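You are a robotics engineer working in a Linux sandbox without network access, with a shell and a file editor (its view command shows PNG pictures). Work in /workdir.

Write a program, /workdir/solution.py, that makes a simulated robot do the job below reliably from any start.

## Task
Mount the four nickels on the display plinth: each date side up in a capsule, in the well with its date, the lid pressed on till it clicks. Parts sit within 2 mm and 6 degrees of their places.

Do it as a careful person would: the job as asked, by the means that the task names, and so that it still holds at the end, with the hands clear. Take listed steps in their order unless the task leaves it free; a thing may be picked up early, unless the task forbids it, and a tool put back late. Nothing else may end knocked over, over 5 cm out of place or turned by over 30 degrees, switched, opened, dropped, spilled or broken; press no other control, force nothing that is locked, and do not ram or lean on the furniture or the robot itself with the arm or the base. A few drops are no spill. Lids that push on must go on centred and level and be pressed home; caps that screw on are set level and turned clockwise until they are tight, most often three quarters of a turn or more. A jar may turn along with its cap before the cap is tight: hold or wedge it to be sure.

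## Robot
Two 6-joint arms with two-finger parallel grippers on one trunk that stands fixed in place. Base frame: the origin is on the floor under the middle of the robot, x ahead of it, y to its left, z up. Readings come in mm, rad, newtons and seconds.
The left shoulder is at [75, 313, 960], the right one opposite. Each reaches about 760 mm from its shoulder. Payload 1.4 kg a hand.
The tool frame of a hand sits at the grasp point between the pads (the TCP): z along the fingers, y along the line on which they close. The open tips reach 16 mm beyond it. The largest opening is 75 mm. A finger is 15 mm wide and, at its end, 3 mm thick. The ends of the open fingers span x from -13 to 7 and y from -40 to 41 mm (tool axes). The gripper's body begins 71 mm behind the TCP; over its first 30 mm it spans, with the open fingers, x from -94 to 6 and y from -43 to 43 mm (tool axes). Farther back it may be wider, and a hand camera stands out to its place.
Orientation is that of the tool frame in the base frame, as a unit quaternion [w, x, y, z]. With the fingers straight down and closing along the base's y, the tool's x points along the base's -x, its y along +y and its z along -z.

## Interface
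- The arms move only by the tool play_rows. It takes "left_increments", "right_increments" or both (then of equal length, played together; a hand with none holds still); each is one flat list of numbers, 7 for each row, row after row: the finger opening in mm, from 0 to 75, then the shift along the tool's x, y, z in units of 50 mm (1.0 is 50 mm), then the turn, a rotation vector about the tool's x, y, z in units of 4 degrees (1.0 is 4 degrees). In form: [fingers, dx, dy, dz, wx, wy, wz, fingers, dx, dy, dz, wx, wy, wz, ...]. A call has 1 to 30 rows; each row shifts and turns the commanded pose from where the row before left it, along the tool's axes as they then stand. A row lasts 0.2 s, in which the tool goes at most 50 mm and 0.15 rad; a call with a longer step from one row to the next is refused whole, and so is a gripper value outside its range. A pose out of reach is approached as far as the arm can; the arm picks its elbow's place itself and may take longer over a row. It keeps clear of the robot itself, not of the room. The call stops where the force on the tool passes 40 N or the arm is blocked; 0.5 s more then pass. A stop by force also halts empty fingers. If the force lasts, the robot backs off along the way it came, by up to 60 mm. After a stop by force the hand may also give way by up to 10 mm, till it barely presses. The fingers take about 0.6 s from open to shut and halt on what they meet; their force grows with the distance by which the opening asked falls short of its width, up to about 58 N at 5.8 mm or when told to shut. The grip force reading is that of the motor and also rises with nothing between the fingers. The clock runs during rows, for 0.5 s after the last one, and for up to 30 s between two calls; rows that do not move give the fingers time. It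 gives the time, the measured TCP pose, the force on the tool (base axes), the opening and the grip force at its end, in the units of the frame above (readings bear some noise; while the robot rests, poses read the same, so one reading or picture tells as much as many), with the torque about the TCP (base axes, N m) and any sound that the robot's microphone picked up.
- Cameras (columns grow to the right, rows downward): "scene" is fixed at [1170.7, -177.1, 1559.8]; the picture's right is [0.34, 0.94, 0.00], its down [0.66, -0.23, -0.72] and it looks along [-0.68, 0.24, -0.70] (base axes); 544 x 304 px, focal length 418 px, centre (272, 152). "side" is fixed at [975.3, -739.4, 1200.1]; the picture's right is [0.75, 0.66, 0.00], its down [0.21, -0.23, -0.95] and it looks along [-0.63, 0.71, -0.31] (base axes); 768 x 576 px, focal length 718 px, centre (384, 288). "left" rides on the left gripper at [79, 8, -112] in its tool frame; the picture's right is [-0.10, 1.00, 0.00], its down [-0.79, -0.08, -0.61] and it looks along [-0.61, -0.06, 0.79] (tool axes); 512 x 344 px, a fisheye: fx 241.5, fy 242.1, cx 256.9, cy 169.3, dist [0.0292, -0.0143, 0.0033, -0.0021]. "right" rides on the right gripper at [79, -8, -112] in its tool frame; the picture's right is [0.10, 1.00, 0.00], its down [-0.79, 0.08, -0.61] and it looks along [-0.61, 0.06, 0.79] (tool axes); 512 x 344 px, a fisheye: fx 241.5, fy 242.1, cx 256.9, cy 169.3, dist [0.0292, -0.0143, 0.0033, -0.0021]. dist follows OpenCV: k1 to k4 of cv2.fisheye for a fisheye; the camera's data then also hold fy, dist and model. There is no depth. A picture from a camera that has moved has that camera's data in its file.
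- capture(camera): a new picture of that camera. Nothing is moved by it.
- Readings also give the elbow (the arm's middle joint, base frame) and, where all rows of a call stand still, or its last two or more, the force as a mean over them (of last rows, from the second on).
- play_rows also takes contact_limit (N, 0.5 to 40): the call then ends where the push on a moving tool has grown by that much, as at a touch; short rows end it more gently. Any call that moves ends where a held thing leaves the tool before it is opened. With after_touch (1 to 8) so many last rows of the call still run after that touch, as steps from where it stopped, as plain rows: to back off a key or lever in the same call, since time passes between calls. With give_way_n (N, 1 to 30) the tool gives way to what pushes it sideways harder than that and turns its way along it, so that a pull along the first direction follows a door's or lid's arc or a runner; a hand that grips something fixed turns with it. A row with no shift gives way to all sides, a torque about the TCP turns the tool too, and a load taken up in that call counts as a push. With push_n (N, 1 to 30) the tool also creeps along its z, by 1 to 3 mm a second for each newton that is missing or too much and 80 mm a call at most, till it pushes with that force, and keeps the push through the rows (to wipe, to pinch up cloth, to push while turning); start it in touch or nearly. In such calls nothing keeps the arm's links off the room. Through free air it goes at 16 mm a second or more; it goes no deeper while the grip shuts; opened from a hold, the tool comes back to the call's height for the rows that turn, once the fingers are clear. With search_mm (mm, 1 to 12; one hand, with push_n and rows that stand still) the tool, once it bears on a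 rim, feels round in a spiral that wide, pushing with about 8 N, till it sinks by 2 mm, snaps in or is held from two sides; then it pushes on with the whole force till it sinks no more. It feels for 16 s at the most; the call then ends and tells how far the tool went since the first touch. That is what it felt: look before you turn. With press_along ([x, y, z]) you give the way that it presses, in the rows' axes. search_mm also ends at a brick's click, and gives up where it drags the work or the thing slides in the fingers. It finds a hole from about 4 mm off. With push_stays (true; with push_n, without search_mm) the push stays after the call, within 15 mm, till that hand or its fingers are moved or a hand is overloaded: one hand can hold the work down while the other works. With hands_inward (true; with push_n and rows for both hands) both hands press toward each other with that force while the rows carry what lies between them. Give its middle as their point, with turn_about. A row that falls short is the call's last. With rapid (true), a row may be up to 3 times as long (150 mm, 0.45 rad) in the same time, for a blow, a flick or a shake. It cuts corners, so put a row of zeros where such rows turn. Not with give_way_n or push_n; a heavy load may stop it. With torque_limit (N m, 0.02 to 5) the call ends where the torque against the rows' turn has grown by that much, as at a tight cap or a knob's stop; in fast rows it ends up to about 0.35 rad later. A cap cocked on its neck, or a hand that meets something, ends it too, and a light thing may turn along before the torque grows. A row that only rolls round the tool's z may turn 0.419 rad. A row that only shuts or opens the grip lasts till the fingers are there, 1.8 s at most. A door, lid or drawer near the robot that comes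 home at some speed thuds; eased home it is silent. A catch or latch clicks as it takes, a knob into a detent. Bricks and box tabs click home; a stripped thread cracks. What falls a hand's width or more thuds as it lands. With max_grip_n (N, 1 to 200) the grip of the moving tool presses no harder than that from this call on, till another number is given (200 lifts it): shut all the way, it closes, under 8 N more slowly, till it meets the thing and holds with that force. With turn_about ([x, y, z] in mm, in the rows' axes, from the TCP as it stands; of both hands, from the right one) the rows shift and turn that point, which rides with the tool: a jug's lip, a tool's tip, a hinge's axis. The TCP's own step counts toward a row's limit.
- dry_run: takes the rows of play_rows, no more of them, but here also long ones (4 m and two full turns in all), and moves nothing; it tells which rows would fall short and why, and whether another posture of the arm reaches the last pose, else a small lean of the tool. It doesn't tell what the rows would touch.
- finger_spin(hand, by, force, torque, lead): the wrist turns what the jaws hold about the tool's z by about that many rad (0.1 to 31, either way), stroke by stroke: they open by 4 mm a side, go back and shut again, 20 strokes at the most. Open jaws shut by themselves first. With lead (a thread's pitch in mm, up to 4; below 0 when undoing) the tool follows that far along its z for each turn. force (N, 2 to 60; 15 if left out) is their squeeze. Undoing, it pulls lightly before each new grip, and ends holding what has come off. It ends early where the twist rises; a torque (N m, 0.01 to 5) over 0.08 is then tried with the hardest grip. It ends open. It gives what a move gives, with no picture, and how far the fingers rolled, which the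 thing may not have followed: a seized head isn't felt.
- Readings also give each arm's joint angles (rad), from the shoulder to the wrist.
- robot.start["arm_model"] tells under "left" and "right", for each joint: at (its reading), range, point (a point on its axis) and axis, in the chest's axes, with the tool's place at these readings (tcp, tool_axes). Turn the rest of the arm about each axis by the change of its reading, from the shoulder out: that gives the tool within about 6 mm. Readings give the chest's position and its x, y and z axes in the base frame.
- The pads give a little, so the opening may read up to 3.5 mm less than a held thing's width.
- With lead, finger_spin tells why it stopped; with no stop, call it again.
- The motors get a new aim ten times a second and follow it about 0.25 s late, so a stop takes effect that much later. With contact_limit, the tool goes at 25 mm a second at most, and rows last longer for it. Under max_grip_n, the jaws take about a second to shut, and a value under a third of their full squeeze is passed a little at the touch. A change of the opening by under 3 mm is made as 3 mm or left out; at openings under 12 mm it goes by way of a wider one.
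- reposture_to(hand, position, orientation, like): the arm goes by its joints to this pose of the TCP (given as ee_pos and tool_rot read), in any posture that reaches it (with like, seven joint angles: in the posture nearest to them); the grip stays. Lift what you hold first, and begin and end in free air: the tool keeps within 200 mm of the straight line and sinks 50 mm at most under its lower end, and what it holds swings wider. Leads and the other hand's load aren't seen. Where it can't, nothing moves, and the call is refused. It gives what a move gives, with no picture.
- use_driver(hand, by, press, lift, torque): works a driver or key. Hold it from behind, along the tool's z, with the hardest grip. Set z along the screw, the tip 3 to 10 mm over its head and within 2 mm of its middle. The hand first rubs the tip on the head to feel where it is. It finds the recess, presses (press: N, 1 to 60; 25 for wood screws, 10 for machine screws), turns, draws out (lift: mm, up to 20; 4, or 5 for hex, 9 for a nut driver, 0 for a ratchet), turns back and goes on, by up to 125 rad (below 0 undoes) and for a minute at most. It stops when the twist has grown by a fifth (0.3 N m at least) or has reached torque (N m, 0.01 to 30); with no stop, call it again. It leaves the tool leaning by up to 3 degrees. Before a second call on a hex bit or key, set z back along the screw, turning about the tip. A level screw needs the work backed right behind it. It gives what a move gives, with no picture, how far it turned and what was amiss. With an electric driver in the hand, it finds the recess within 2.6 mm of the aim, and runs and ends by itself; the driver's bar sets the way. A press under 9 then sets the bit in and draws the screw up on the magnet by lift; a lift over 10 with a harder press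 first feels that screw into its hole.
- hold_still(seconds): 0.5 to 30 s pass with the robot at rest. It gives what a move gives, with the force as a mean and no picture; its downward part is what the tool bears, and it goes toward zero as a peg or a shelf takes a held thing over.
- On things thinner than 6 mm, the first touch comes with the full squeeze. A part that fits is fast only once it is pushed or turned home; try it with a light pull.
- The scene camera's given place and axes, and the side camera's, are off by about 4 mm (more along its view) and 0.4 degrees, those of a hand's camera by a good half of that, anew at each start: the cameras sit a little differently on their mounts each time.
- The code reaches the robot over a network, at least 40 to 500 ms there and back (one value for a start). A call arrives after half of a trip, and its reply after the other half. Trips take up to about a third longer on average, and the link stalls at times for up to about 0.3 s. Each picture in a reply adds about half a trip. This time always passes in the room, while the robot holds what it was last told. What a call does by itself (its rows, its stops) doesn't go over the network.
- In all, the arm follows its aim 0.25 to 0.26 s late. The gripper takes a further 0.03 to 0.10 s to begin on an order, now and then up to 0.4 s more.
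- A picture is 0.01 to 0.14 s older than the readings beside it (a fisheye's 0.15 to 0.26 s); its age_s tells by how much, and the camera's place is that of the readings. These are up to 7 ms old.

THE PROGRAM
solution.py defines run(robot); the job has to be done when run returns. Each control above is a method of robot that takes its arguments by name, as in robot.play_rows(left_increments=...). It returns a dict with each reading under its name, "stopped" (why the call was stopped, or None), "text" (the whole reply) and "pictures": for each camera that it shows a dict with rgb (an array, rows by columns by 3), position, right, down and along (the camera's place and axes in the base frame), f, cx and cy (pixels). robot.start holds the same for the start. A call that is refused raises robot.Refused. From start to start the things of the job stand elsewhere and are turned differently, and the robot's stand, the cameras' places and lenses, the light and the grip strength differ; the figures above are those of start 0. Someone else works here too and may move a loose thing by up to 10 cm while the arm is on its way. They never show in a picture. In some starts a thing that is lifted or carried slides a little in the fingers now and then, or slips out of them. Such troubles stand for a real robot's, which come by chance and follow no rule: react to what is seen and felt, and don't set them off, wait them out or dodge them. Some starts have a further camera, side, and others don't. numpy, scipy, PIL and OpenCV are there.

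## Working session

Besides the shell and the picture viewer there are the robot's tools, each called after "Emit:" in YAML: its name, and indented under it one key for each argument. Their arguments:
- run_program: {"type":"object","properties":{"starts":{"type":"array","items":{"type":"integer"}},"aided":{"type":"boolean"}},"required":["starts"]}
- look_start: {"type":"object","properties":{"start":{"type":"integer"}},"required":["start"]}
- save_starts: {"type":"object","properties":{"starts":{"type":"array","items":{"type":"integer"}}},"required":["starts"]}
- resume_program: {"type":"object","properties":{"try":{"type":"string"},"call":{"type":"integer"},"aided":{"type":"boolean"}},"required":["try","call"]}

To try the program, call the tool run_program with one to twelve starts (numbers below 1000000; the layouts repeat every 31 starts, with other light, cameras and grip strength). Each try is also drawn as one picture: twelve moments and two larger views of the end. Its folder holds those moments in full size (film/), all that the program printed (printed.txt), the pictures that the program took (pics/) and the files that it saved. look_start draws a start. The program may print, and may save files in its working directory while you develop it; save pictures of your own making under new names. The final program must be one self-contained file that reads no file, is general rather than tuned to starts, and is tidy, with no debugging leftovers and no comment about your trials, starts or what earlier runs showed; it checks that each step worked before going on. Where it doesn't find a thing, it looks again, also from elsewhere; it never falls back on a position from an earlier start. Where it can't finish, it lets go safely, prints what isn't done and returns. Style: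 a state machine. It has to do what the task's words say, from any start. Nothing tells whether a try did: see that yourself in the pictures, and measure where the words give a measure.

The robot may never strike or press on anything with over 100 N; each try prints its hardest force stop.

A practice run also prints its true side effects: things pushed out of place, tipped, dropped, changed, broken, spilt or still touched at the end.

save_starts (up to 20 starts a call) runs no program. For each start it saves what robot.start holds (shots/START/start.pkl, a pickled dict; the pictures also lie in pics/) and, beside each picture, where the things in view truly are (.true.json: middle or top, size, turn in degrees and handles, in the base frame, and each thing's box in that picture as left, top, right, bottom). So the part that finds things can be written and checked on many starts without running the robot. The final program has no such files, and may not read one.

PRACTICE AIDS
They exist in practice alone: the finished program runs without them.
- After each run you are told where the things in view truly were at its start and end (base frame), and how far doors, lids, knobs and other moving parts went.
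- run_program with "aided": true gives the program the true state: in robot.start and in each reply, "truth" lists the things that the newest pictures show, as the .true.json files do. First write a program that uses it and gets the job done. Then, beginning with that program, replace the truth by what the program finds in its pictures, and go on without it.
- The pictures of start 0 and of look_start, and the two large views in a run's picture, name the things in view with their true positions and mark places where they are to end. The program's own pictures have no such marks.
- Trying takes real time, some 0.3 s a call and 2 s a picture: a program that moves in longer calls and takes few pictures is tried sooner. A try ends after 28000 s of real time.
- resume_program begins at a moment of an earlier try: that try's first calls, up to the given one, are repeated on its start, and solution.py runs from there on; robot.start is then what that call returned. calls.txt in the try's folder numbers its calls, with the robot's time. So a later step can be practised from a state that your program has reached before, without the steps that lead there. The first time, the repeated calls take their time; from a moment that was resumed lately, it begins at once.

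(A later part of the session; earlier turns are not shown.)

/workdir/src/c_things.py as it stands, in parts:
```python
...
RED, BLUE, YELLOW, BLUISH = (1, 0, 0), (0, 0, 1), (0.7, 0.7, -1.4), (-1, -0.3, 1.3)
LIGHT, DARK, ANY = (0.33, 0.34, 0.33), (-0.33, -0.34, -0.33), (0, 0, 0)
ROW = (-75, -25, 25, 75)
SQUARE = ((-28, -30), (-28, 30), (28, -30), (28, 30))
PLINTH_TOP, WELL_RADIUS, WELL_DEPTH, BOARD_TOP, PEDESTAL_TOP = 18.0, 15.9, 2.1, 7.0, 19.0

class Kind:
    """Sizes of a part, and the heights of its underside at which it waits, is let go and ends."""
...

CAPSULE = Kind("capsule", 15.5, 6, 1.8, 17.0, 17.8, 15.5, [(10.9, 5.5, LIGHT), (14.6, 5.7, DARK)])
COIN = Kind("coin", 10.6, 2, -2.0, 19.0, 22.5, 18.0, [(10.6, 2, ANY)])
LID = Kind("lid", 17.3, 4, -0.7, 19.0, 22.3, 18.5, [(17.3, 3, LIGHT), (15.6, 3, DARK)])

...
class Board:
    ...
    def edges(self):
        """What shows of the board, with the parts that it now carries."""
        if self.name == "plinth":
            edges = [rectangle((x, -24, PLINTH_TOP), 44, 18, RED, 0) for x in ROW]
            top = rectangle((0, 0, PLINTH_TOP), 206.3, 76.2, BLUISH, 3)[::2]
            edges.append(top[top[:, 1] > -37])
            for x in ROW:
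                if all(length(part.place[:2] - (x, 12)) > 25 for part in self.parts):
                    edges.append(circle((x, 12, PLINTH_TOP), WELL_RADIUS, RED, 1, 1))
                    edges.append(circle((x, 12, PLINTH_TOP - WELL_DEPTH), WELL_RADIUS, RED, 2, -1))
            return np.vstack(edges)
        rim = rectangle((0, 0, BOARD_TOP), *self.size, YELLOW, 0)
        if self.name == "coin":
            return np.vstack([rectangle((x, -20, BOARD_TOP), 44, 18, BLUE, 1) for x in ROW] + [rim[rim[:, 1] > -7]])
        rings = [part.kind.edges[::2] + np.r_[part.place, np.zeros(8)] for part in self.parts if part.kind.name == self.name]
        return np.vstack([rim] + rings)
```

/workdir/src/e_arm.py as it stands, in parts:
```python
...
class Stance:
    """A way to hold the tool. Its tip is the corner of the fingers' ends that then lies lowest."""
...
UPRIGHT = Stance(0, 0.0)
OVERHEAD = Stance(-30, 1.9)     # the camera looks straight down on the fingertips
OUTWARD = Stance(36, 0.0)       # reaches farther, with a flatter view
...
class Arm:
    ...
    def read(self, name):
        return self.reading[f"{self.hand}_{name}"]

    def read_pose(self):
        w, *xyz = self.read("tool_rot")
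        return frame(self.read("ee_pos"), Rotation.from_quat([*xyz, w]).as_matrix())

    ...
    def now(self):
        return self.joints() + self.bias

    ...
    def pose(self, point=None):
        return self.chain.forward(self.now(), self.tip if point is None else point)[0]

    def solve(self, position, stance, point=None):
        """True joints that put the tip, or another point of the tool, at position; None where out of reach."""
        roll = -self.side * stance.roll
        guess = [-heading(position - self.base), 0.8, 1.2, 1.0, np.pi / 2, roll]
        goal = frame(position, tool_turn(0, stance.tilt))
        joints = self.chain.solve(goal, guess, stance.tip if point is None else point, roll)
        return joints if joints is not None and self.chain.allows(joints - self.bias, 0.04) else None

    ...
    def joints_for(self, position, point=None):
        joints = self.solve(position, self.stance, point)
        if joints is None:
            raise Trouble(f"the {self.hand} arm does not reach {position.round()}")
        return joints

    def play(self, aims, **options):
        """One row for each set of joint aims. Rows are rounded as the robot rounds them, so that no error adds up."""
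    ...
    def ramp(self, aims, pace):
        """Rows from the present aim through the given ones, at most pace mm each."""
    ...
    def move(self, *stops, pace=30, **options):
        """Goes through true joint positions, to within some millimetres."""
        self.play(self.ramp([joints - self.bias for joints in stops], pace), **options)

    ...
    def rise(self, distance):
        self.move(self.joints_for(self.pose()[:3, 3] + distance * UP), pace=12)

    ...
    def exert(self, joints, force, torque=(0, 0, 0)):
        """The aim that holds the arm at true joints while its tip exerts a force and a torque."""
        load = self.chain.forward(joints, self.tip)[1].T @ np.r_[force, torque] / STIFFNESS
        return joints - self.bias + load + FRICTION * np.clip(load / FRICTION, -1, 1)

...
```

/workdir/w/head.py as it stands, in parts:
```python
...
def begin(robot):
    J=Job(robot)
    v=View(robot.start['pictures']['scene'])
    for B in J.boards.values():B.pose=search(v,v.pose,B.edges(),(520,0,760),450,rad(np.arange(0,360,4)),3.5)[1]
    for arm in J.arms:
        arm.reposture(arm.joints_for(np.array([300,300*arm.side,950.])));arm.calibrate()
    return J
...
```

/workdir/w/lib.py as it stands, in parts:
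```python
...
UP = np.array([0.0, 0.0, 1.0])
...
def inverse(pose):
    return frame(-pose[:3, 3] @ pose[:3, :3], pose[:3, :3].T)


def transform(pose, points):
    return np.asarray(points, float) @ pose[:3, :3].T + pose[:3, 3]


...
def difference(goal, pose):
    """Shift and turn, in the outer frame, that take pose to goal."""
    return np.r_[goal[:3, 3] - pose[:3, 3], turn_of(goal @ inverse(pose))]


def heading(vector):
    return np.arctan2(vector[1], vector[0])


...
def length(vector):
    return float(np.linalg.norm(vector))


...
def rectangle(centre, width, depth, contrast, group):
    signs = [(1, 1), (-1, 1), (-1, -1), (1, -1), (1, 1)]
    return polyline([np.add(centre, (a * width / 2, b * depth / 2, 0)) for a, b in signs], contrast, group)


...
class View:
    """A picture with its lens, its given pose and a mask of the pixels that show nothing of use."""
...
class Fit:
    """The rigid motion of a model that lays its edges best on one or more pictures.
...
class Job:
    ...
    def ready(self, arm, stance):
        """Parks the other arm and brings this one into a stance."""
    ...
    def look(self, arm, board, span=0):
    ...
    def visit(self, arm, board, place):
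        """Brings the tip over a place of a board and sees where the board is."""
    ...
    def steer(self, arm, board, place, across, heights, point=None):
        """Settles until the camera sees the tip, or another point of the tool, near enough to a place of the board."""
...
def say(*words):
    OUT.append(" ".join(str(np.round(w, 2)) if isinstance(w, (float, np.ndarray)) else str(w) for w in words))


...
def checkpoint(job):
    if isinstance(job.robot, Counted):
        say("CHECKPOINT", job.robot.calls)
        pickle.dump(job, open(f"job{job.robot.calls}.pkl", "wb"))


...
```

```bash
cd /workdir; cat src/f_world.py src/g_job.py src/y_dev.py; cat w/head.py w/build.sh w/o.sh; cat solution.py
```

```text
# ------------------------------------------------------------------ keeping track of boards and parts

def locate(arm, board, view, span=0, turn=15):
    """Fits the board in a hand's picture, and corrects the arm's bias and the board's pose to agree with it.

    With a span, the board is first searched for that far from its last pose and turned by up to turn degrees.
    """
    camera, edges, seen = arm.pose((0, 0, 0)) @ arm.mount, board.edges(), board.pose
    spread, reaches = [2, 2, 2, 0.01, 0.01, 0.01], (5, 3, 2, 2)
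    if span:
        yaws = heading(seen[:, 0]) + np.radians(np.arange(-turn, turn + 1, 3))
        seen = search(view, camera, edges, seen[:3, 3], span, yaws, 3.0)[1]
        spread, reaches = [8, 8, 8, 0.03, 0.03, 0.05], (9, 7, 5, 3, 2, 2)
    fit = Fit([(view, edges, inverse(camera) @ seen)], spread, reaches, transform(inverse(seen), arm.pose()[:3, 3]))
    trace("locate", arm, board, fit)  # DEV
    if fit.count < 50 or fit.share < 0.55:
        return False
    tip = inverse(seen @ fit.motion) @ arm.pose()
    moved = length((seen @ fit.motion - board.pose)[:2, 3]) > 30 or abs(turn_of(inverse(seen) @ board.pose)[2]) > 0.17
    weights = np.r_[np.array([1, 1, 1, 2, 2, 2.5]) * (0.015 if span else 0.005), np.array([5, 5, 0.01]) * (20 if moved else 1)]
    for _ in range(4):
        pose, jacobian = arm.chain.forward(arm.now(), arm.tip)
        lever = np.cross(UP, pose[:3, 3] - board.pose[:3, 3])
        slope = np.c_[jacobian, -np.eye(6)[:, :2], -np.r_[lever, UP]]
        change = weights * (np.linalg.pinv(slope * weights) @ difference(board.pose @ tip, pose))
        arm.bias = arm.bias + change[:6]
        board.pose = frame(board.pose[:3, 3] + (*change[6:8], 0), (heading(board.pose[:, 0]) + change[8]) * UP)
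    return True


def sight(arm, part, view, reach=5):
    """Refines a part's place on its board; tells whether it is there."""
    to_camera = inverse(arm.pose((0, 0, 0)) @ arm.mount) @ part.board.pose @ frame(part.place)
    fit = Fit([(view, part.kind.edges, to_camera)], [3, 3, 1e-3, 1e-5, 1e-5, 1e-5], (reach, 3, 2, 2))
    trace("sight", arm, part, fit)  # DEV
    if fit.count < 14 or fit.share < 0.55:
        return False
    part.place = part.place + fit.state[:3]
    return True


def sight_held(arm, view):
    """Refines where the held part sits between the fingers; tells whether it is there."""
    to_camera = inverse(arm.mount) @ frame(arm.held_at, arm.stance.level)
    fit = Fit([(view, arm.held.kind.edges, to_camera)], [3, 0.5, 1e-3, 1e-5, 1e-5, 1e-5], (5, 3, 2, 2))
    trace("held", arm, arm.held, fit)  # DEV
    if fit.count < 12 or fit.share < 0.55:
        return False
    arm.held_at = arm.held_at + arm.stance.level @ fit.state[:3]
    return True


# ------------------------------------------------------------------ the job

CARRY_HEIGHT = TABLE_HEIGHT + 58


class Well:
    def __init__(self, x):
        self.place = np.array([x, 12.0, 0.0])
        self.coin, self.stack, self.clicked = None, [], False

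    def wants(self):
        return (CAPSULE, COIN, LID, None)[len(self.stack)]


class Job:
    def __init__(self, robot):
        self.robot = robot
        self.arms = [Arm(robot, "left"), Arm(robot, "right")]
        self.boards = {name: Board(name) for name in ("plinth", "coin", "capsule", "lid")}
        self.plinth = self.boards["plinth"]
        self.wells = [Well(x) for x in ROW]
        self.active = None

    # ---- moving about

    def park(self, arm):
        if arm.stance is not UPRIGHT:
            self.retract(arm)
        arm.use(UPRIGHT)
        arm.move(arm.joints_for(arm.base * (0, 1, 0) + (250, 20 * arm.side, TABLE_HEIGHT + 200)))

    def retract(self, arm):
        away = (arm.pose()[:3, 3] - arm.base) * (1, 1, 0)
        arm.travel(arm.base + away * min(1, 440 / length(away)), max(CARRY_HEIGHT, arm.pose()[2, 3]))
        arm.rise(TABLE_HEIGHT + 150 - arm.pose()[2, 3])

    def ready(self, arm, stance):
        """Parks the other arm and brings this one into a stance."""
        if self.active not in (None, arm):
            self.park(self.active)
        self.active = arm
        if arm.stance is not stance:
            if arm.stance is not UPRIGHT:
                self.retract(arm)
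            away = (arm.pose()[:3, 3] - arm.base) * (1, 1, 0)
            arm.use(stance)
            arm.move(arm.joints_for(arm.base * (1, 1, 0) + away * 420 / length(away) + (TABLE_HEIGHT + 130) * UP))

    def look(self, arm, board, span=0):
        view = arm.view()
        bare = view.hidden.copy()
        if arm.held:
            view.hide(transform(inverse(arm.mount) @ frame(arm.held_at, arm.stance.level), arm.held.kind.hull()))
        if not (locate(arm, board, view, span) or locate(arm, board, view, 130, 180)):
            raise Trouble(f"the {board.name} board is not seen")
        view.hidden = bare
        return view

    def visit(self, arm, board, place):
        """Brings the tip over a place of a board and sees where the board is."""
        for _ in range(3):
            arm.travel(transform(board.pose, place), CARRY_HEIGHT)
            view = self.look(arm, board, 110)
            if length((transform(board.pose, place) - arm.pose()[:3, 3])[:2]) < 25:
                return view
        raise Trouble(f"the {board.name} board keeps moving")

    def steer(self, arm, board, place, across, heights, point=None):
        """Settles until the camera sees the tip, or another point of the tool, near enough to a place of the board."""
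        def near():
            miss[:] = arm.pose(point)[:3, 3] - transform(board.pose, place)
            say("MISS", miss @ board.pose[:3, :3])  # DEV
            return length(miss[:2]) < across + slack and heights[0] - slack < miss[2] < heights[1] + slack

        miss = np.zeros(3)
        for slack in np.arange(14) * 0.05:
            arm.settle(transform(board.pose, place), point)
            view = self.look(arm, board) if near() else None
            found = view is not None and near()
            arm.trim -= (0.5 if slack else 0.8) * miss * (1, 1, not heights[0] < miss[2] < heights[1] or across > 3)
            if found:
                return view
        raise Trouble("the hand does not settle")

    # ---- handling parts

    def pick(self, arm, stance, part):
        say("PICK", part.kind.name, arm.hand, part.board.name, part.place)  # DEV
        kind, board = part.kind, part.board
        self.ready(arm, stance)
        arm.opening = 2 * kind.radius + 11
        sight(arm, part, self.visit(arm, board, part.place))
        if not sight(arm, part, self.steer(arm, board, part.place + (kind.height + 7) * UP, 4, (-4, 4))):
            raise Trouble(f"the {kind.name} is not seen")
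        sight(arm, part, self.steer(arm, board, part.place + kind.grip * UP, 1.5, (-0.8, 0.6)))
        arm.grip(0, max_grip_n=20)
        if abs(arm.read("opening") + 1 - 2 * kind.radius) > 2.5:
            raise Trouble(f"the {kind.name} is not gripped")
        arm.held_at = transform(inverse(arm.pose((0, 0, 0))), part.position()) * (1, 0, 1)
        say("HELD", arm.stance.level.T @ (arm.held_at - arm.tip))  # DEV
        arm.held = part
        board.parts.remove(part)
        arm.rise(CARRY_HEIGHT - arm.pose()[2, 3])

    def put(self, arm, board, place, height, across):
        """Lets the held part go with its underside at place, to come to rest at height."""
        part = arm.held
        say("PUT", part.kind.name, arm.hand, board.name, place)  # DEV
        sight_held(arm, self.visit(arm, board, place))
        sight_held(arm, self.steer(arm, board, place + 9 * UP, 4, (-4, 4), arm.held_at))
        self.steer(arm, board, place + (arm.stance.level.T @ (arm.held_at - arm.tip))[2] * UP, across, (-1.5, 1.0), arm.held_at)
        arm.grip(2 * part.kind.radius + 7)
        arm.held, part.board, part.place = None, board, np.array([*place[:2], height])
        board.parts.append(part)
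        sight(arm, part, self.look(arm, board))
        arm.rise(CARRY_HEIGHT - arm.pose()[2, 3])
        sight(arm, part, self.look(arm, board))

    def press(self, arm, well):
        say("PRESS")  # DEV
        arm.opening = 3.0
        top = well.place + (LID.ends + LID.height) * UP
        self.steer(arm, self.plinth, top + 10 * UP, 4, (-4, 4))
        self.steer(arm, self.plinth, top + 4 * UP, 1.0, (-1.5, 1.5))
        goal = arm.joints_for(transform(self.plinth.pose, top))
        for force in (2, 6, 10, 14, 18, 22, 26):
            arm.play(arm.ramp([arm.exert(goal, -force * UP)], 6) + [arm.exert(goal, -force * UP)])
            self.look(arm, self.plinth)
            say("FORCE", force, transform(inverse(self.plinth.pose), arm.pose()[:3, 3]) - top)  # DEV
            if "click" in arm.reading["text"]:
                well.clicked = True
                break
        arm.move(goal, pace=10)
        arm.rise(CARRY_HEIGHT - arm.pose()[2, 3])
        self.look(arm, self.plinth)


# DEV-BEGIN
import pickle
np.set_printoptions(precision=2, suppress=True, linewidth=220)
LOG = []
OUT = []


def say(*words):
    OUT.append(" ".join(str(np.round(w, 2)) if isinstance(w, (float, np.ndarray)) else str(w) for w in words))


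def trace(kind, arm, *more):
    r = arm.reading
    entry = dict(kind=kind, hand=arm.hand, aim=arm.aim.copy(), q=arm.joints(), bias=arm.bias.copy(), mount=arm.mount, tool=arm.pose((0, 0, 0)),
                 opening=arm.read("opening"), t=r["time_s"], trim=arm.trim.copy())
    if kind in ("play", "reposture"):
        extra = [l for l in r["text"].split("\n") if not l.startswith(("left_", "right_", "chest", "time_s")) and "joints allow" not in l]
        say(" ", kind, arm.hand[0], r["time_s"], "tip", arm.pose()[:3, 3], "lag", (1e3 * (arm.aim - arm.joints())).round(1), "F", arm.read("contact_force"),
            "op", arm.read("opening"), arm.read("finger_force"), r["stopped"] or "", *extra)
    elif kind == "picture":
        entry["reply"] = more[0]
        entry["n"] = sum(e["kind"] == "picture" for e in LOG)
        say("  picture", entry["n"])
    elif kind == "locate":
        entry.update(board=more[0].name, pose=more[0].pose.copy(), edges=more[0].edges(), held=arm.held and arm.held.kind.name, held_at=arm.held_at)
        say("  locate", more[0].name, more[1].count, more[1].share, more[1].state[:3], np.degrees(more[1].state[3:6]), more[1].state[6:10])
    elif kind in ("sight", "held"):
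        entry.update(part=more[0].kind.name, place=more[0].place.copy(), pose=more[0].board.pose.copy(), held_at=arm.held_at, tilt=arm.stance.tilt)
        say("  " + kind, more[0].kind.name, more[1].count, more[1].share, more[1].state[:2], more[1].state[8:10], "->", more[0].place + more[1].state[:3])
    elif kind == "calibrate":
        say("  calibrate", more[0].share, more[0].state[:3], more[0].state[6])
    LOG.append(entry)


class Counted:
    """The robot, with its calls counted for checkpoints."""
    def __init__(self, robot):
        self.robot, self.start, self.Refused, self.calls = robot, robot.start, robot.Refused, 0

    def __getattr__(self, name):
        if name.startswith("__"):
        def call(**k):
            self.calls += 1
            return getattr(self.robot, name)(**k)
        return call

    def __reduce__(self):
        return (int, (self.calls,))


def checkpoint(job):
    if isinstance(job.robot, Counted):
        say("CHECKPOINT", job.robot.calls)
        pickle.dump(job, open(f"job{job.robot.calls}.pkl", "wb"))


def restore(robot, path):
    job = pickle.load(open(path, "rb"))
    robot.calls = job.robot
    for holder in [job] + job.arms:
        holder.robot = robot
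    return job


def dump():
    pickle.dump(LOG, open("log.pkl", "wb"))
    open("out.txt", "w").write("\n".join(OUT) + "\n")
# DEV-END
import sys; sys.path.insert(0,'/workdir/w')
from lib import *
import traceback
rad=np.radians
def run(robot):
    try: main(Counted(robot))
    except Exception: say(traceback.format_exc()[-900:]);print(traceback.format_exc()[-300:])
    finally: dump()
def begin(robot):
    J=Job(robot)
    v=View(robot.start['pictures']['scene'])
    for B in J.boards.values():B.pose=search(v,v.pose,B.edges(),(520,0,760),450,rad(np.arange(0,360,4)),3.5)[1]
    for arm in J.arms:
        arm.reposture(arm.joints_for(np.array([300,300*arm.side,950.])));arm.calibrate()
    return J
def truth(J,w):
    t=J.robot.capture(camera=J.active.hand)['truth'];t=t['things'] if isinstance(t,dict) else t
    p=[x for x in t if x['name']=='display plinth'][0];T=frame((*p['centre'][:2],760),rad(p['yaw'])*UP)
    say('TRUTH',[(x['name'],(transform(inverse(T),x['centre'])-w.place).round(1).tolist(),x.get('tilt')) for x in t if length((transform(inverse(T),x['centre'])-w.place)[:2])<20])
rng=np.random.default_rng(1)
def off(d): t=rng.uniform(0,6.28);o=d*np.array([np.cos(t),np.sin(t),0]);say('OFFSET',d,o);return o
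cd /workdir/src; cat [a-y]_*.py > /workdir/w/lib.py
# compact view of a run's log
f=$(ls -d /workdir/runs/$1*)/out.txt
awk '/^  picture/{printf "[%s]",$2;next} /^  (play|reposture)/{ if (P=="" && $0 !~ /op [0-9.]+ [0-9.]+ +[a-zA-Z]/) next; sub(/lag.*\] F/,"F")} /^  locate/{ if (L=="") {printf "%s/%s ",$3,$4; next}} /^MISS/{m=$0;n++;next} /^  (sight|held)/{ if (L=="") sub(/\[.*\] ->/,"->")} {if(n){printf "(%d)%s ",n,m;n=0}; gsub(/  +/," "); print}' P=$P L=$L $f | cut -c1-230
import sys; sys.path.insert(0,'/workdir/w')
from lib import *
import traceback
rad=np.radians
def run(robot):
    try: main(Counted(robot))
    except Exception: say(traceback.format_exc()[-900:]);print(traceback.format_exc()[-300:])
    finally: dump()
def begin(robot):
    J=Job(robot)
    v=View(robot.start['pictures']['scene'])
    for B in J.boards.values():B.pose=search(v,v.pose,B.edges(),(520,0,760),450,rad(np.arange(0,360,4)),3.5)[1]
    for arm in J.arms:
        arm.reposture(arm.joints_for(np.array([300,300*arm.side,950.])));arm.calibrate()
    return J
def truth(J,w):
    t=J.robot.capture(camera=J.active.hand)['truth'];t=t['things'] if isinstance(t,dict) else t
    p=[x for x in t if x['name']=='display plinth'][0];T=frame((*p['centre'][:2],760),rad(p['yaw'])*UP)
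    say('TRUTH',[(x['name'],(transform(inverse(T),x['centre'])-w.place).round(1).tolist(),x.get('tilt')) for x in t if length((transform(inverse(T),x['centre'])-w.place)[:2])<20])
rng=np.random.default_rng(1)
def off(d): t=rng.uniform(0,6.28);o=d*np.array([np.cos(t),np.sin(t),0]);say('OFFSET',d,o);return o
def touch(J,arm,B,p):
    J.ready(arm,OVERHEAD);arm.opening=0.;p=np.array(p,float);J.visit(arm,B,p);J.steer(arm,B,p+5*UP,2,(-2,2))
    for d in(4,7):
        arm.move(arm.joints_for(transform(B.pose,p-d*UP)+arm.trim),pace=1.5);J.look(arm,B);say('TOUCH',B.name,d,transform(inverse(B.pose),arm.pose()[:3,3])-p)
    arm.rise(40)
def main(robot):
    J=restore(robot,'/workdir/runs/016_start22/job119.pkl');a,b=J.arms;P=J.plinth;S=OVERHEAD
    for w,d in zip(J.wells,(.6,1.2,1.8,2.5)):
        c=J.boards['coin'].parts[0];J.pick(a,S,c);J.put(a,P,w.place+off(d)+22.3*UP,COIN.ends,.5);truth(J,w)
    touch(J,a,J.boards['coin'],(-25,12,19));touch(J,a,J.boards['capsule'],(28,30,17));touch(J,a,P,(0,-15,18))
    checkpoint(J)
    touch(J,b,P,(0,-15,18));touch(J,b,J.boards['lid'],(-28,-30,23))
    for w,d in zip(J.wells,(0,1,1.6,2.3)):
        c=J.boards['lid'].parts[0];J.pick(b,S,c);J.put(b,P,w.place+off(d)+20*UP,LID.ends,.5);truth(J,w)
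        checkpoint(J)
        J.press(b,w);truth(J,w)
    J.park(b)
```

```bash
cd /workdir; cat w/common.py w/off.py w/sh.py w/t8.py w/t7.py w/feas.py; ls shots | head -40; ls shots/0 shots/0/pics; cat shots/0/pics/*scene*.true.json | head -120
```

```text
import json,glob,pickle,numpy as np
def truth(s):
    T={}
    for f in glob.glob(f'/workdir/shots/{s}/pics/*.true.json'):
        for t in json.load(open(f))['things']:
            T[(t['name'],tuple(t['centre']))]=t
    return list(T.values())
def layout(s):
    T={}
    for k in (s%31,s%31+31):
        for t in truth(k): T[(t['name'],tuple(t['centre']))]=t
    return list(T.values())
def start(s): return pickle.load(open(f'/workdir/shots/{s}/start.pkl','rb'))
# offline helpers on logged runs
import sys,glob,pickle;sys.path.insert(0,'/workdir/w')
from lib import *
def load(run): return pickle.load(open(glob.glob(f'/workdir/runs/{run}*')[0]+'/log.pkl','rb'))
def masked(e,held=None,level=None):
    v=View(list(e['reply']['pictures'].values())[0])
    for hull in [(h+(0,e['opening']/2,0))*(1,s,1) for h in FINGER_HULLS for s in(-1,1)]+[BODY_HULL]: v.hide(transform(inverse(e['mount']),hull))
    if held: v.hide(transform(inverse(e['mount'])@frame(held[1],level),{'capsule':CAPSULE,'coin':COIN,'lid':LID}[held[0]].hull()))
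    return v
def pairs(L):
    out={}
    for e in L:
        if e['kind']=='picture': p=e
        if e['kind']=='locate': out[p['n']]=(p,e)
    return out
def draw(v,fit,k=0,sc=3,box=None):
    im=cv2.resize(np.clip(v.lens['rgb'][...,::-1]*1.0,0,255).astype(np.uint8),None,fx=sc,fy=sc,interpolation=cv2.INTER_CUBIC)
    px,out,st,vis=fit.found[k]
    for p,o,s,w,r in zip(px,out,st,vis,fit.residual):
        if w: cv2.circle(im,tuple(((p+o*r+.5)*sc).round().astype(int).tolist()),1,(0,255,0) if abs(r)<.7 and s>0 else (0,0,255),-1)
    return im if box is None else im[box[0]*sc:box[1]*sc,box[2]*sc:box[3]*sc]
# montage of logged pictures: python sh.py RUN crop scale cols idx...
import sys,glob,pickle,cv2,numpy as np
run=glob.glob(f'/workdir/runs/{sys.argv[1]}*')[0];L=[e for e in pickle.load(open(run+'/log.pkl','rb')) if e['kind']=='picture']
crop={'full':(0,344,0,512),'top':(0,230,0,512),'tip':(85,185,197,317),'mid':(50,200,157,357)}[sys.argv[2]];sc=float(sys.argv[3]);cols=int(sys.argv[4]);T=[]
idx=[]
for a in sys.argv[5:]:
    idx+=list(range(*map(int,a.split(':')))) if ':' in a else [int(a)]
for i in idx:
    p=list(L[i]['reply']['pictures'].values())[0];im=cv2.resize(p['rgb'][crop[0]:crop[1],crop[2]:crop[3],::-1],None,fx=sc,fy=sc,interpolation=cv2.INTER_CUBIC)
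    cv2.putText(im,str(i),(3,14),0,.5,(0,255,0));T.append(im)
while len(T)%cols:T.append(T[0]*0)
cv2.imwrite('/workdir/w/m.png',np.vstack([np.hstack(T[i:i+cols]) for i in range(0,len(T),cols)]))
import pickle,cv2,numpy as np
Ls=pickle.load(open('lays.pkl','rb'));SZ=dict(plinth=(210,80),coin=(200,62),capsule=(100,110),lid=(100,110))
T=[]
for s,B in Ls.items():
    im=np.full((170,270,3),255,np.uint8);k=.3
    px=lambda z:(int(135-z.imag*k),int(170-(z.real-250)*k))
    for b in(60+300j,60-300j):
        for r,c in((590,(0,170,0)),(660,(200,200,200))):cv2.circle(im,px(b),int(r*k),c,1)
    for n,(x,y,a) in B.items():
        w,h=SZ[n];P=x+1j*y+np.exp(1j*a)*np.array([w+1j*h,-w+1j*h,-w-1j*h,w-1j*h])/2
        cv2.polylines(im,[np.array([px(p) for p in P])],True,dict(plinth=(200,0,0),coin=(0,140,255),capsule=(0,0,0),lid=(160,0,160))[n],1,cv2.LINE_AA)
        if n=='plinth':
            for i,wx in enumerate((-75,-25,25,75)):cv2.circle(im,px(x+1j*y+np.exp(1j*a)*(wx+12j)),4,(200,0,0),-1 if i==0 else 1)
    cv2.putText(im,str(s),(3,14),0,.5,(0,0,255));im[0]=im[:,0]=0;T.append(im)
while len(T)%6:T.append(T[0]*0)
cv2.imwrite('m.png',np.vstack([np.hstack(T[i:i+6]) for i in range(0,len(T),6)]))
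from off import *
from common import start
J=Job(type('R',(),{'start':start(22)}));a=J.arms[0]
print(a.base,a.chain.points.round(),a.chain.limits.T)
def reach(st):
    for r in range(720,400,-5):
        if a.reaches(a.base*(1,1,0)+(r*.9,-r*.43589,780),st): return r
for roll in(0,.8,1.57,1.9,2.0):
    print(roll,[(t,reach(Stance(t,roll))) for t in(-55,-45,-37,-30,-15,0,15,25,30,36,42,48)])
lays=pickle.load(open('lays.pkl','rb'))
print(type(lays),list(lays.items())[0] if isinstance(lays,dict) else lays[0])
import pickle,numpy as np
Ls=pickle.load(open('lays.pkl','rb'))
SZ=dict(plinth=(210,80),coin=(200,62),capsule=(100,110),lid=(100,110))
def pts(b,P): return (b[0]+1j*b[1])+np.exp(1j*b[2])*P
def rim(w,h): 
    t=np.linspace(-.5,.5,12);return np.r_[t*w+.5j*h,t*w-.5j*h,.5*w+1j*t*h,-.5*w+1j*t*h]
def gap(P,b,sz):
    q=(P-(b[0]+1j*b[1]))*np.exp(-1j*b[2]);d=np.hypot(np.maximum(abs(q.real)-sz[0]/2,0),np.maximum(abs(q.imag)-sz[1]/2,0));return d.min(-1)
W=np.array([-75,-25,25,75])+12j
for s,B in Ls.items():
    p=B['plinth'];dx,dy,da=np.meshgrid(np.arange(-200,21,10),np.arange(-200,201,10),np.radians(np.arange(-100,101,5)),indexing='ij');dx,dy,da=dx.ravel(),dy.ravel(),da.ravel()
    b=((p[0]+dx)[:,None],(p[1]+dy)[:,None],(p[2]+da)[:,None])
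    w=pts(b,W);r=np.minimum(abs(w-(60+300j)),abs(w-(60-300j))).max(1)
    R=pts(b,rim(210,80));g=np.min([gap(R,B[k],SZ[k]) for k in('coin','capsule','lid')],0)
    ok=(g>12)&(b[0][:,0]>B['coin'][0]+50);w0=pts(p,W);r0=np.minimum(abs(w0-(60+300j)),abs(w0-(60-300j)))
    o=f'{s:2} r0 {np.sort(r0).round()} min {r[ok].min():.0f} | small {r[ok&(np.hypot(dx,dy)<42)&(abs(da)<.42)].min():.0f}'
    for lim in(580,640):
        m=ok&(r<lim)
        if r0.max()<lim:o+=f' | {lim}: stay          '
        elif m.any():
            c=np.where(m,np.hypot(dx,dy)+100*abs(da),1e9);i=c.argmin();o+=f' | {lim}: {dx[i]:4} {dy[i]:4} {np.degrees(da[i]):4.0f}'
        else:o+=f' | {lim}: none          '
    c=pts(B['coin'],W);o+=f' coins {np.minimum(abs(c-(60+300j)),abs(c-(60-300j))).max():.0f} both {np.maximum(abs(c-(60+300j)),abs(c-(60-300j))).min():.0f}'
    print(o)
0
1
10
11
12
13
14
15
16
17
18
19
2
20
21
22
23
24
25
26
27
28
29
3
30
31
32
33
34
35
36
37
38
39
4
5
6
7
8
9
shots/0:
pics
start.pkl

shots/0/pics:
000_left.json
000_left.png
000_left.true.json
000_right.json
000_right.png
000_right.true.json
000_scene.json
000_scene.png
000_scene.true.json
000_side.json
000_side.png
000_side.true.json
{"time_s": 0.0, "things": [{"name": "display plinth", "centre": [652.0, 91.0, 769.0], "size": [210.0, 80.0, 18.0], "yaw": 22.0, "tilt": 0, "foot_top_z": [760.0, 778.0], "box": [263, 187, 351, 264]}, {"name": "coin capsule", "centre": [542.0, 348.0, 780.0], "size": [31.0, 31.0, 6.0], "yaw": -94.0, "tilt": 0, "foot_top_z": [777.0, 783.0], "box": [373, 155, 385, 165]}, {"name": "old nickel", "centre": [434.0, 136.0, 780.0], "size": [21.0, 21.0, 2.0], "yaw": -116.0, "tilt": 0, "foot_top_z": [779.0, 781.0], "box": [285, 150, 293, 156]}, {"name": "coin capsule", "centre": [538.0, 292.0, 780.0], "size": [31.0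, 31.0, 6.0], "yaw": -94.0, "tilt": 0, "foot_top_z": [777.0, 783.0], "box": [353, 159, 365, 169]}, {"name": "dark war nickel", "centre": [440.0, 37.0, 780.0], "size": [21.0, 21.0, 2.0], "yaw": -91.0, "tilt": 0, "foot_top_z": [779.0, 781.0], "box": [250, 161, 258, 167]}, {"name": "coin capsule", "centre": [601.0, 344.0, 780.0], "size": [31.0, 31.0, 6.0], "yaw": -94.0, "tilt": 0, "foot_top_z": [777.0, 783.0], "box": [383, 171, 396, 182]}, {"name": "shiny nickel", "centre": [430.0, 186.0, 780.0], "size": [21.0, 21.0, 2.0], "yaw": -66.0, "tilt": 0, "foot_top_z": [779.0, 781.0], "box": [301, 145, 309, 151]}, {"name": "coin capsule", "centre": [597.0, 288.0, 780.0], "size": [31.0, 31.0, 6.0], "yaw": -94.0, "tilt": 0, "foot_top_z": [777.0, 783.0], "box": [363, 176, 376, 186]}, {"name": "modern nickel", "centre": [437.0, 87.0, 780.0], "size": [21.0, 21.0, 2.0], "yaw": -41.0, "tilt": 0, "foot_top_z": [779.0, 781.0], "box": [267, 155, 276, 162]}, {"name": "capsule lid", "centre": [408.0, -99.0, 781.0], "size": [35.0, 35.0, 4.0], "yaw": -58.0, "tilt": 0, "foot_top_z": [779.0, 783.0], "box": [193, 163, 207, 174]}, {"name": "capsule lid", "centre": [438.0, -147.0, 781.0], "size": [35.0, 35.0, 4.0], "yaw": -58.0, "tilt": 0, "foot_top_z": [779.0, 783.0], "box": [177, 176, 191, 187]}, {"name": "capsule lid", "centre": [459.0, -68.0, 781.0], "size": [35.0, 35.0, 4.0], "yaw": -58.0, "tilt": 0, "foot_top_z": [779.0, 783.0], "box": [210, 174, 224, 185]}, {"name": "capsule lid", "centre": [489.0, -115.0, 781.0], "size": [35.0, 35.0, 4.0], "yaw": -58.0, "tilt": 0, "foot_top_z": [779.0, 783.0], "box": [194, 187, 208, 199]}, {"name": "lid board", "centre": [448.0, -107.0, 771.0], "size": [100.0, 110.0, 22.0], "yaw": -58.0, "tilt": 0, "foot_top_z": [760.0, 782.0], "box": [172, 165, 231, 208]}, {"name":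 "capsule board", "centre": [570.0, 318.0, 768.0], "size": [100.0, 110.0, 17.0], "yaw": -94.0, "tilt": 0, "foot_top_z": [760.0, 777.0], "box": [347, 157, 401, 195]}]}
```

View /workdir/start0/pics/000_scene.png

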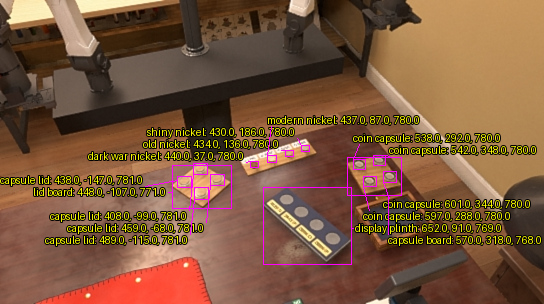

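View /workdir/start0/pics/000_side.png

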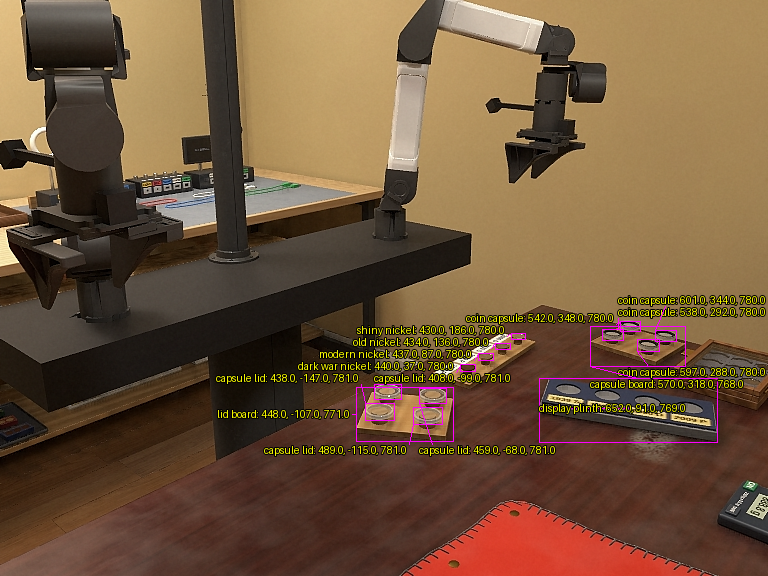

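```bash
cd /workdir/w; python t8.py; python feas.py; python t7.py
```

```text
 0 r0 [564. 601. 640. 680.] min 495 | small 617 | 580:  -70   20   25 | 640:  -40   10    0 coins 462 both 508
 1 r0 [493. 497. 517. 522.] min 457 | small 487 | 580: stay           | 640: stay           coins 397 both 422
 2 r0 [612. 651. 691. 732.] min 546 | small 677 | 580: -100  -20  -55 | 640:  -70  -10  -30 coins 491 both 516
 3 r0 [556. 585. 617. 651.] min 521 | small 593 | 580:  -40  -20  -25 | 640:  -10  -10    0 coins 486 both 507
 4 r0 [524. 559. 596. 635.] min 468 | small 572 | 580:  -50  -30    0 | 640: stay           coins 439 both 458
 5 r0 [528. 566. 605. 646.] min 510 | small 593 | 580:  -60   60    0 | 640:  -10    0    0 coins 462 both 569
 6 r0 [563. 581. 602. 627.] min 493 | small 560 | 580:  -40  -10   -5 | 640: stay           coins 472 both 495
 7 r0 [470. 520. 570. 620.] min 457 | small 576 | 580:  -30   30  -10 | 640: stay           coins 429 both 472
 8 r0 [549. 589. 631. 673.] min 534 | small 641 | 580:  -30   10   55 | 640:  -10    0   25 coins 487 both 517
 9 r0 [550. 575. 603. 621.] min 485 | small 562 | 580:  -40   20    0 | 640: stay           coins 494 both 508
10 r0 [442. 489. 536. 584.] min 448 | small 547 | 580:  -10    0    0 | 640: stay           coins 387 both 418
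11 r0 [616. 636. 650. 660.] min 581 | small 613 | 580: none           | 640:  -20   10    0 coins 510 both 532
12 r0 [594. 643. 689. 726.] min 527 | small 662 | 580:  -90  -40  -40 | 640:  -80  -40    0 coins 476 both 487
13 r0 [573. 603. 635. 670.] min 507 | small 625 | 580:  -40   10   40 | 640:  -10    0   20 coins 505 both 516
14 r0 [559. 601. 644. 688.] min 560 | small 639 | 580: -130  -40   10 | 640:  -30   50    5 coins 453 both 524
15 r0 [549. 596. 644. 692.] min 519 | small 644 | 580: -110  -20  -35 | 640:  -60    0    0 coins 454 both 539
16 r0 [458. 467. 481. 499.] min 414 | small 445 | 580: stay           | 640: stay           coins 379 both 424
17 r0 [532. 539. 550. 566.] min 546 | small 546 | 580: stay           | 640: stay           coins 475 both 520
18 r0 [642. 654. 662. 671.] min 543 | small 629 | 580: -100   10    0 | 640:  -30   10    0 coins 487 both 506
19 r0 [484. 519. 556. 596.] min 455 | small 553 | 580:  -10    0  -10 | 640: stay           coins 439 both 446
20 r0 [544. 592. 638. 676.] min 515 | small 619 | 580:  -50   50   35 | 640:  -30   30    0 coins 454 both 474
21 r0 [547. 586. 626. 667.] min 531 | small 612 | 580:  -80   40    0 | 640:  -30    0    0 coins 425 both 430
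22 r0 [462. 485. 496. 501.] min 426 | small 466 | 580: stay           | 640: stay           coins 396 both 399
23 r0 [568. 596. 626. 659.] min 540 | small 605 | 580:  -50    0   30 | 640:  -20    0    0 coins 470 both 523
24 r0 [493. 511. 532. 558.] min 477 | small 499 | 580: stay           | 640: stay           coins 434 both 485
25 r0 [455. 456. 463. 475.] min 428 | small 441 | 580: stay           | 640: stay           coins 394 both 453
26 r0 [473. 516. 560. 604.] min 462 | small 570 | 580:  -10    0  -20 | 640: stay           coins 418 both 426
27 r0 [524. 541. 561. 586.] min 553 | small 553 | 580:    0    0  -10 | 640: stay           coins 477 both 521
28 r0 [647. 669. 673. 687.] min 539 | small 642 | 580: -100 -130    0 | 640:  -50   10    0 coins 548 both 549
29 r0 [510. 547. 549. 556.] min 526 | small 526 | 580: stay           | 640: stay           coins 460 both 473
30 r0 [583. 633. 683. 733.] min 565 | small 682 | 580: -140  -80    0 | 640:  -80  -60    0 coins 526 both 530
[ 60.06 299.79 919.  ] [[  60.  300.  919.]
 [  77.  289.  960.]
 [ 138.  253. 1214.]
 [ 353.  122. 1220.]
 [ 387.  102. 1146.]
 [ 354.  122. 1111.]] [[-2.58 -1.54  0.03 -1.54  0.03 -2.06]
 [ 3.02  2.06  3.05  1.54  3.11  2.06]]
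0 [(-55, None), (-45, None), (-37, None), (-30, None), (-15, None), (0, 470), (15, 530), (25, 575), (30, 600), (36, 625), (42, 650), (48, 675)]
0.8 [(-55, None), (-45, None), (-37, None), (-30, 405), (-15, 440), (0, 480), (15, 525), (25, 555), (30, 570), (36, 590), (42, 605), (48, 620)]
1.57 [(-55, 550), (-45, 545), (-37, 540), (-30, 535), (-15, 520), (0, 515), (15, 510), (25, 510), (30, 515), (36, 515), (42, 520), (48, 525)]
1.9 [(-55, 600), (-45, 595), (-37, 590), (-30, 580), (-15, 555), (0, 530), (15, 500), (25, 485), (30, 480), (36, 475), (42, 470), (48, 475)]
2.0 [(-55, 615), (-45, 610), (-37, 600), (-30, 590), (-15, 560), (0, 530), (15, 495), (25, 475), (30, 465), (36, 455), (42, 450), (48, 450)]
<class 'dict'> (0, {'plinth': (652.0, 91.0, np.float64(0.3665191429188092)), 'coin': (423.0, 111.0, np.float64(-1.5009831567151235)), 'capsule': (570.0, 318.0, np.float64(-1.6406094968746698)), 'lid': (448.0, -107.0, np.float64(-1.0122909661567112))})
```

View /workdir/w/m.png

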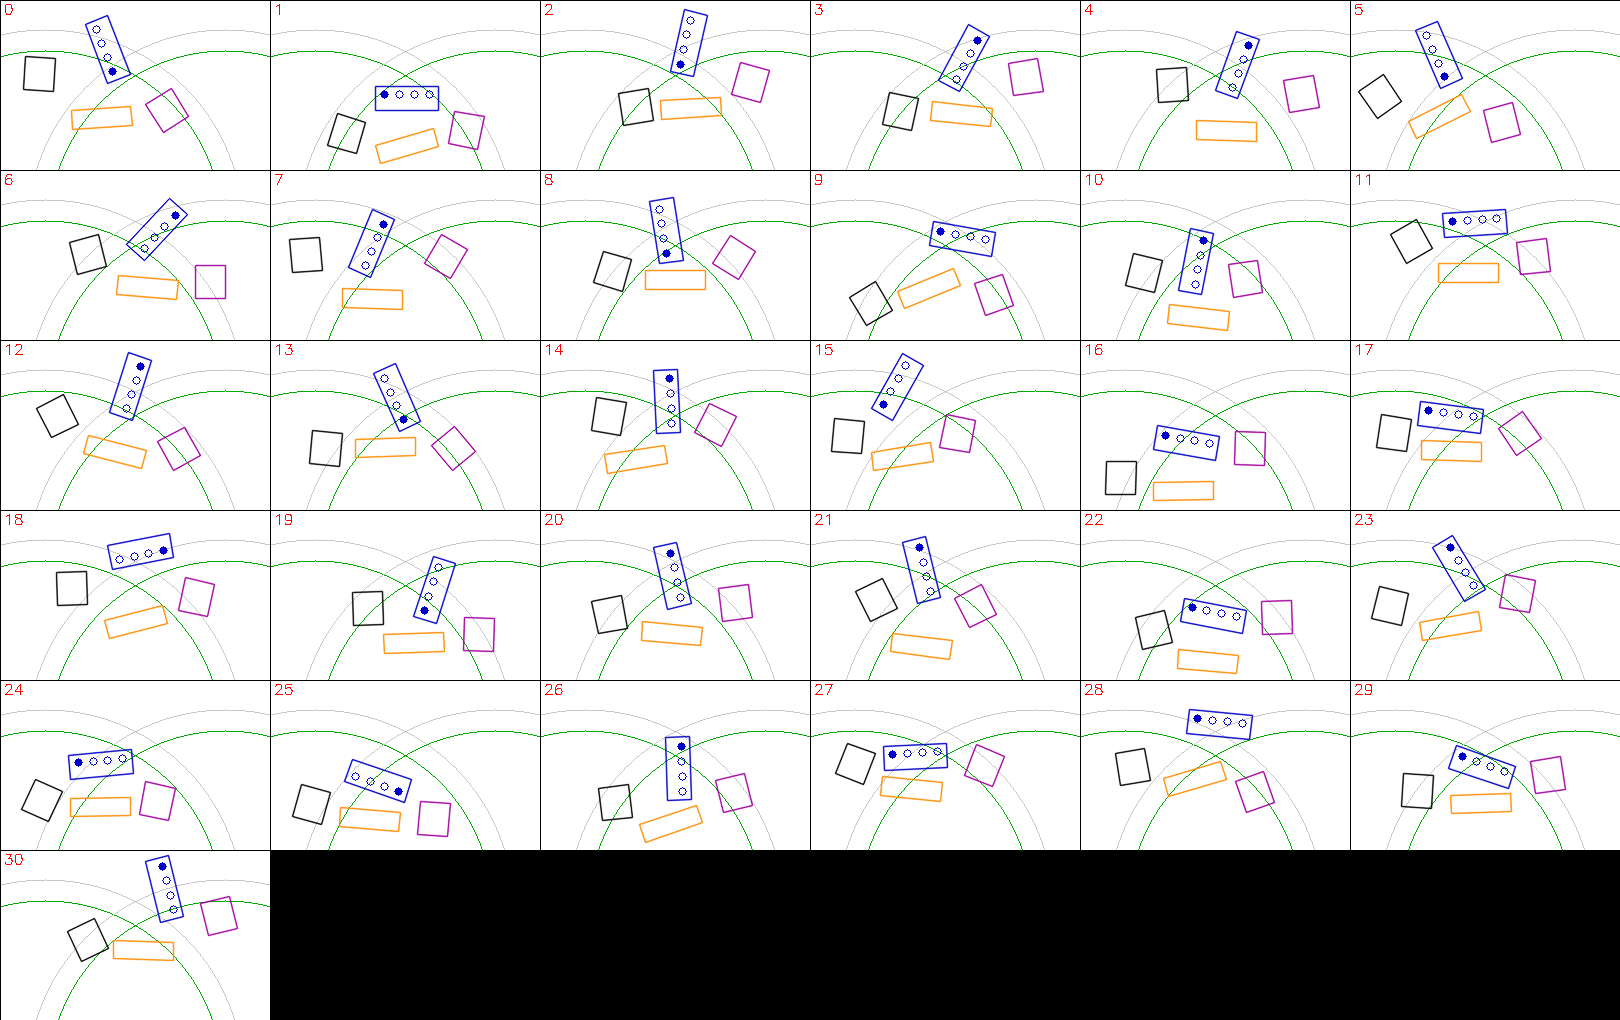

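```bash
cd /workdir; python - <<'E'
import re
p='src/c_things.py';s=open(p).read()
s=s.replace("18.0, 15.9, 2.1, 7.0, 19.0","18.0, 15.9, 2.1, 8.0, 19.0")
s=s.replace("[(10.9, 5.5, LIGHT), (14.6, 5.7, DARK)]","[(10.95, 5.0, LIGHT), (14.2, 6.0, DARK)]")
s=s.replace('Kind("coin", 10.6, 2, -2.0','Kind("coin", 10.6, 2, -1.0')
s=s.replace("[(17.3, 3, LIGHT), (15.6, 3, DARK)]","[(17.6, 2.5, BLUE)]")
s=s.replace("""            return np.vstack([rectangle((x, -20, BOARD_TOP), 44, 18, BLUE, 1) for x in ROW] + [rim[rim[:, 1] > -7]])""",
"""            labels = np.vstack([rectangle((x, -19.7, BOARD_TOP + 0.6), 44.7, 18, BLUE, 1) for x in ROW])
            return np.vstack([labels[labels[:, 1] > -28], rim[rim[:, 1] > -7]])""")
open(p,'w').write(s)
p='src/e_arm.py';s=open(p).read()
s=s.replace("""        roll = -self.side * stance.roll
""","""        roll = -self.side * stance.roll + self.bias[5]
""").replace("OVERHEAD = Stance(-30, 1.9)","OVERHEAD = Stance(-32, 2.0)")
open(p,'w').write(s)
E
sh w/build.sh; cat w/head.py - > solution.py <<'E'
def ptruth(J,arm):
    r=J.robot.capture(camera='scene');t=r['truth'];t=t['things'] if isinstance(t,dict) else t
    p=[x for x in t if x['name']=='display plinth'][0];v=View(r['pictures']['scene']);B=J.plinth
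    f=Fit([(v,B.edges(),inverse(v.pose)@B.pose)],[20,20,1e-3,1e-5,1e-5,.15],(12,9,6,4,3,2,2));T=B.pose@f.motion
    say('TRUTH',p['centre'],p['yaw'],'scene',T[:2,3],np.degrees(heading(T[:,0])),f.count,f.share);B.pose=T
def main(robot):
    J=begin(robot);a,b=J.arms;P=J.plinth
    w=min(J.wells,key=lambda w:length(transform(P.pose,w.place)-a.base))
    J.ready(a,OUTWARD);a.opening=0.;fl=w.place+16*UP
    ptruth(J,a)
    J.visit(a,P,fl);J.steer(a,P,fl+12*UP,4,(-4,4));J.steer(a,P,fl+4*UP,2,(-2,2))
    checkpoint(J)
    d=(a.base-transform(P.pose,fl))*(1,1,0);d/=length(d);d=Rotation.from_rotvec(-.7*UP).apply(d);say('DIR',d)
    g=a.joints_for(transform(P.pose,fl))
    a.play(a.ramp([a.exert(g,-4*UP)],6)+[a.exert(g,-4*UP)]);J.look(a,P)
    for F in(2,4,6,8,9,10,11,12,12,12,13,13,13):
        g=a.joints_for(a.pose()[:3,3]*(1,1,0)+776*UP+5*d);aim=a.exert(g,F*d-4*UP)
        a.play(a.ramp([aim],5)+[aim]*2);ptruth(J,a);J.look(a,P);say('F',F,'tip',transform(inverse(P.pose),a.pose()[:3,3])-fl,'lead',difference(a.command,a.read_pose()))
    a.move(a.now());a.rise(40);ptruth(J,a)
E
```

```text
(no output)
```

Emit:
run_program:
  starts: [0]
  aided: true

```text
start 0: the program ran to its end; ended at 46 s after 37 calls; force stops 0; side effects: find plinth is still touched; picture: runs/018_start0/film.png
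truly, at the start (base frame, mm): display plinth middle [652.0, 91.0, 769.0], turned 22.0 degrees; coin capsule middle [542.0, 348.0, 780.0], turned -94.0 degrees; old nickel middle [434.0, 136.0, 780.0], turned -116.0 degrees; coin capsule middle [538.0, 292.0, 780.0], turned -94.0 degrees; dark war nickel middle [440.0, 37.0, 780.0], turned -91.0 degrees; coin capsule middle [601.0, 344.0, 780.0], turned -94.0 degrees; shiny nickel middle [430.0, 186.0, 780.0], turned -66.0 degrees; coin capsule middle [597.0, 288.0, 780.0], turned -94.0 degrees; modern nickel middle [437.0, 87.0, 780.0], turned -41.0 degrees; capsule lid middle [408.0, -99.0, 781.0], turned -58.0 degrees; capsule lid middle [438.0, -147.0, 781.0], turned -58.0 degrees; capsule lid middle [459.0, -68.0, 781.0], turned -58.0 degrees; capsule lid middle [489.0, -115.0, 781.0], turned -58.0 degrees; lid board middle [448.0, -107.0, 771.0], turned -58.0 degrees; capsule board middle [570.0, 318.0, 768.0], turned -94.0 degrees
truly, at the end (base frame, mm): display plinth middle [651.0, 92.0, 769.0], turned 21.0 degrees; coin capsule middle [542.0, 348.0, 780.0], turned -94.0 degrees; old nickel middle [434.0, 136.0, 780.0], turned -116.0 degrees; coin capsule middle [538.0, 292.0, 780.0], turned -94.0 degrees; dark war nickel middle [440.0, 37.0, 780.0], turned -91.0 degrees; coin capsule middle [601.0, 344.0, 780.0], turned -94.0 degrees; shiny nickel middle [430.0, 186.0, 780.0], turned -66.0 degrees; coin capsule middle [597.0, 288.0, 780.0], turned -94.0 degrees; modern nickel middle [437.0, 87.0, 780.0], turned -41.0 degrees; capsule lid middle [408.0, -99.0, 781.0], turned -58.0 degrees; capsule lid middle [438.0, -147.0, 781.0], turned -58.0 degrees; capsule lid middle [459.0, -68.0, 781.0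], turned -58.0 degrees; capsule lid middle [489.0, -115.0, 781.0], turned -58.0 degrees; find board middle [423.0, 111.0, 769.0], turned -86.0 degrees; capsule board middle [570.0, 318.0, 768.0], turned -94.0 degrees; lid board middle [448.0, -107.0, 771.0], turned -58.0 degrees
truly, parts that move: coin case lid turns from 0 (shut) to 105 (open) degrees: -0 at the start, -0 to -0 on the way, -0 at the end
d',difference(a.command,a.read_pose()))
    ~~~~~~^^^^^^^^^^^^^^^^^^^^^^^^^
  File "/workdir/w/lib.py", line 441, in play
    raise Trouble(self.reading["stopped"])
lib.Trouble: stopped in row 5 (left hand): the arm was blocked (hand on something outside); the commanded pose is now the measured one
```

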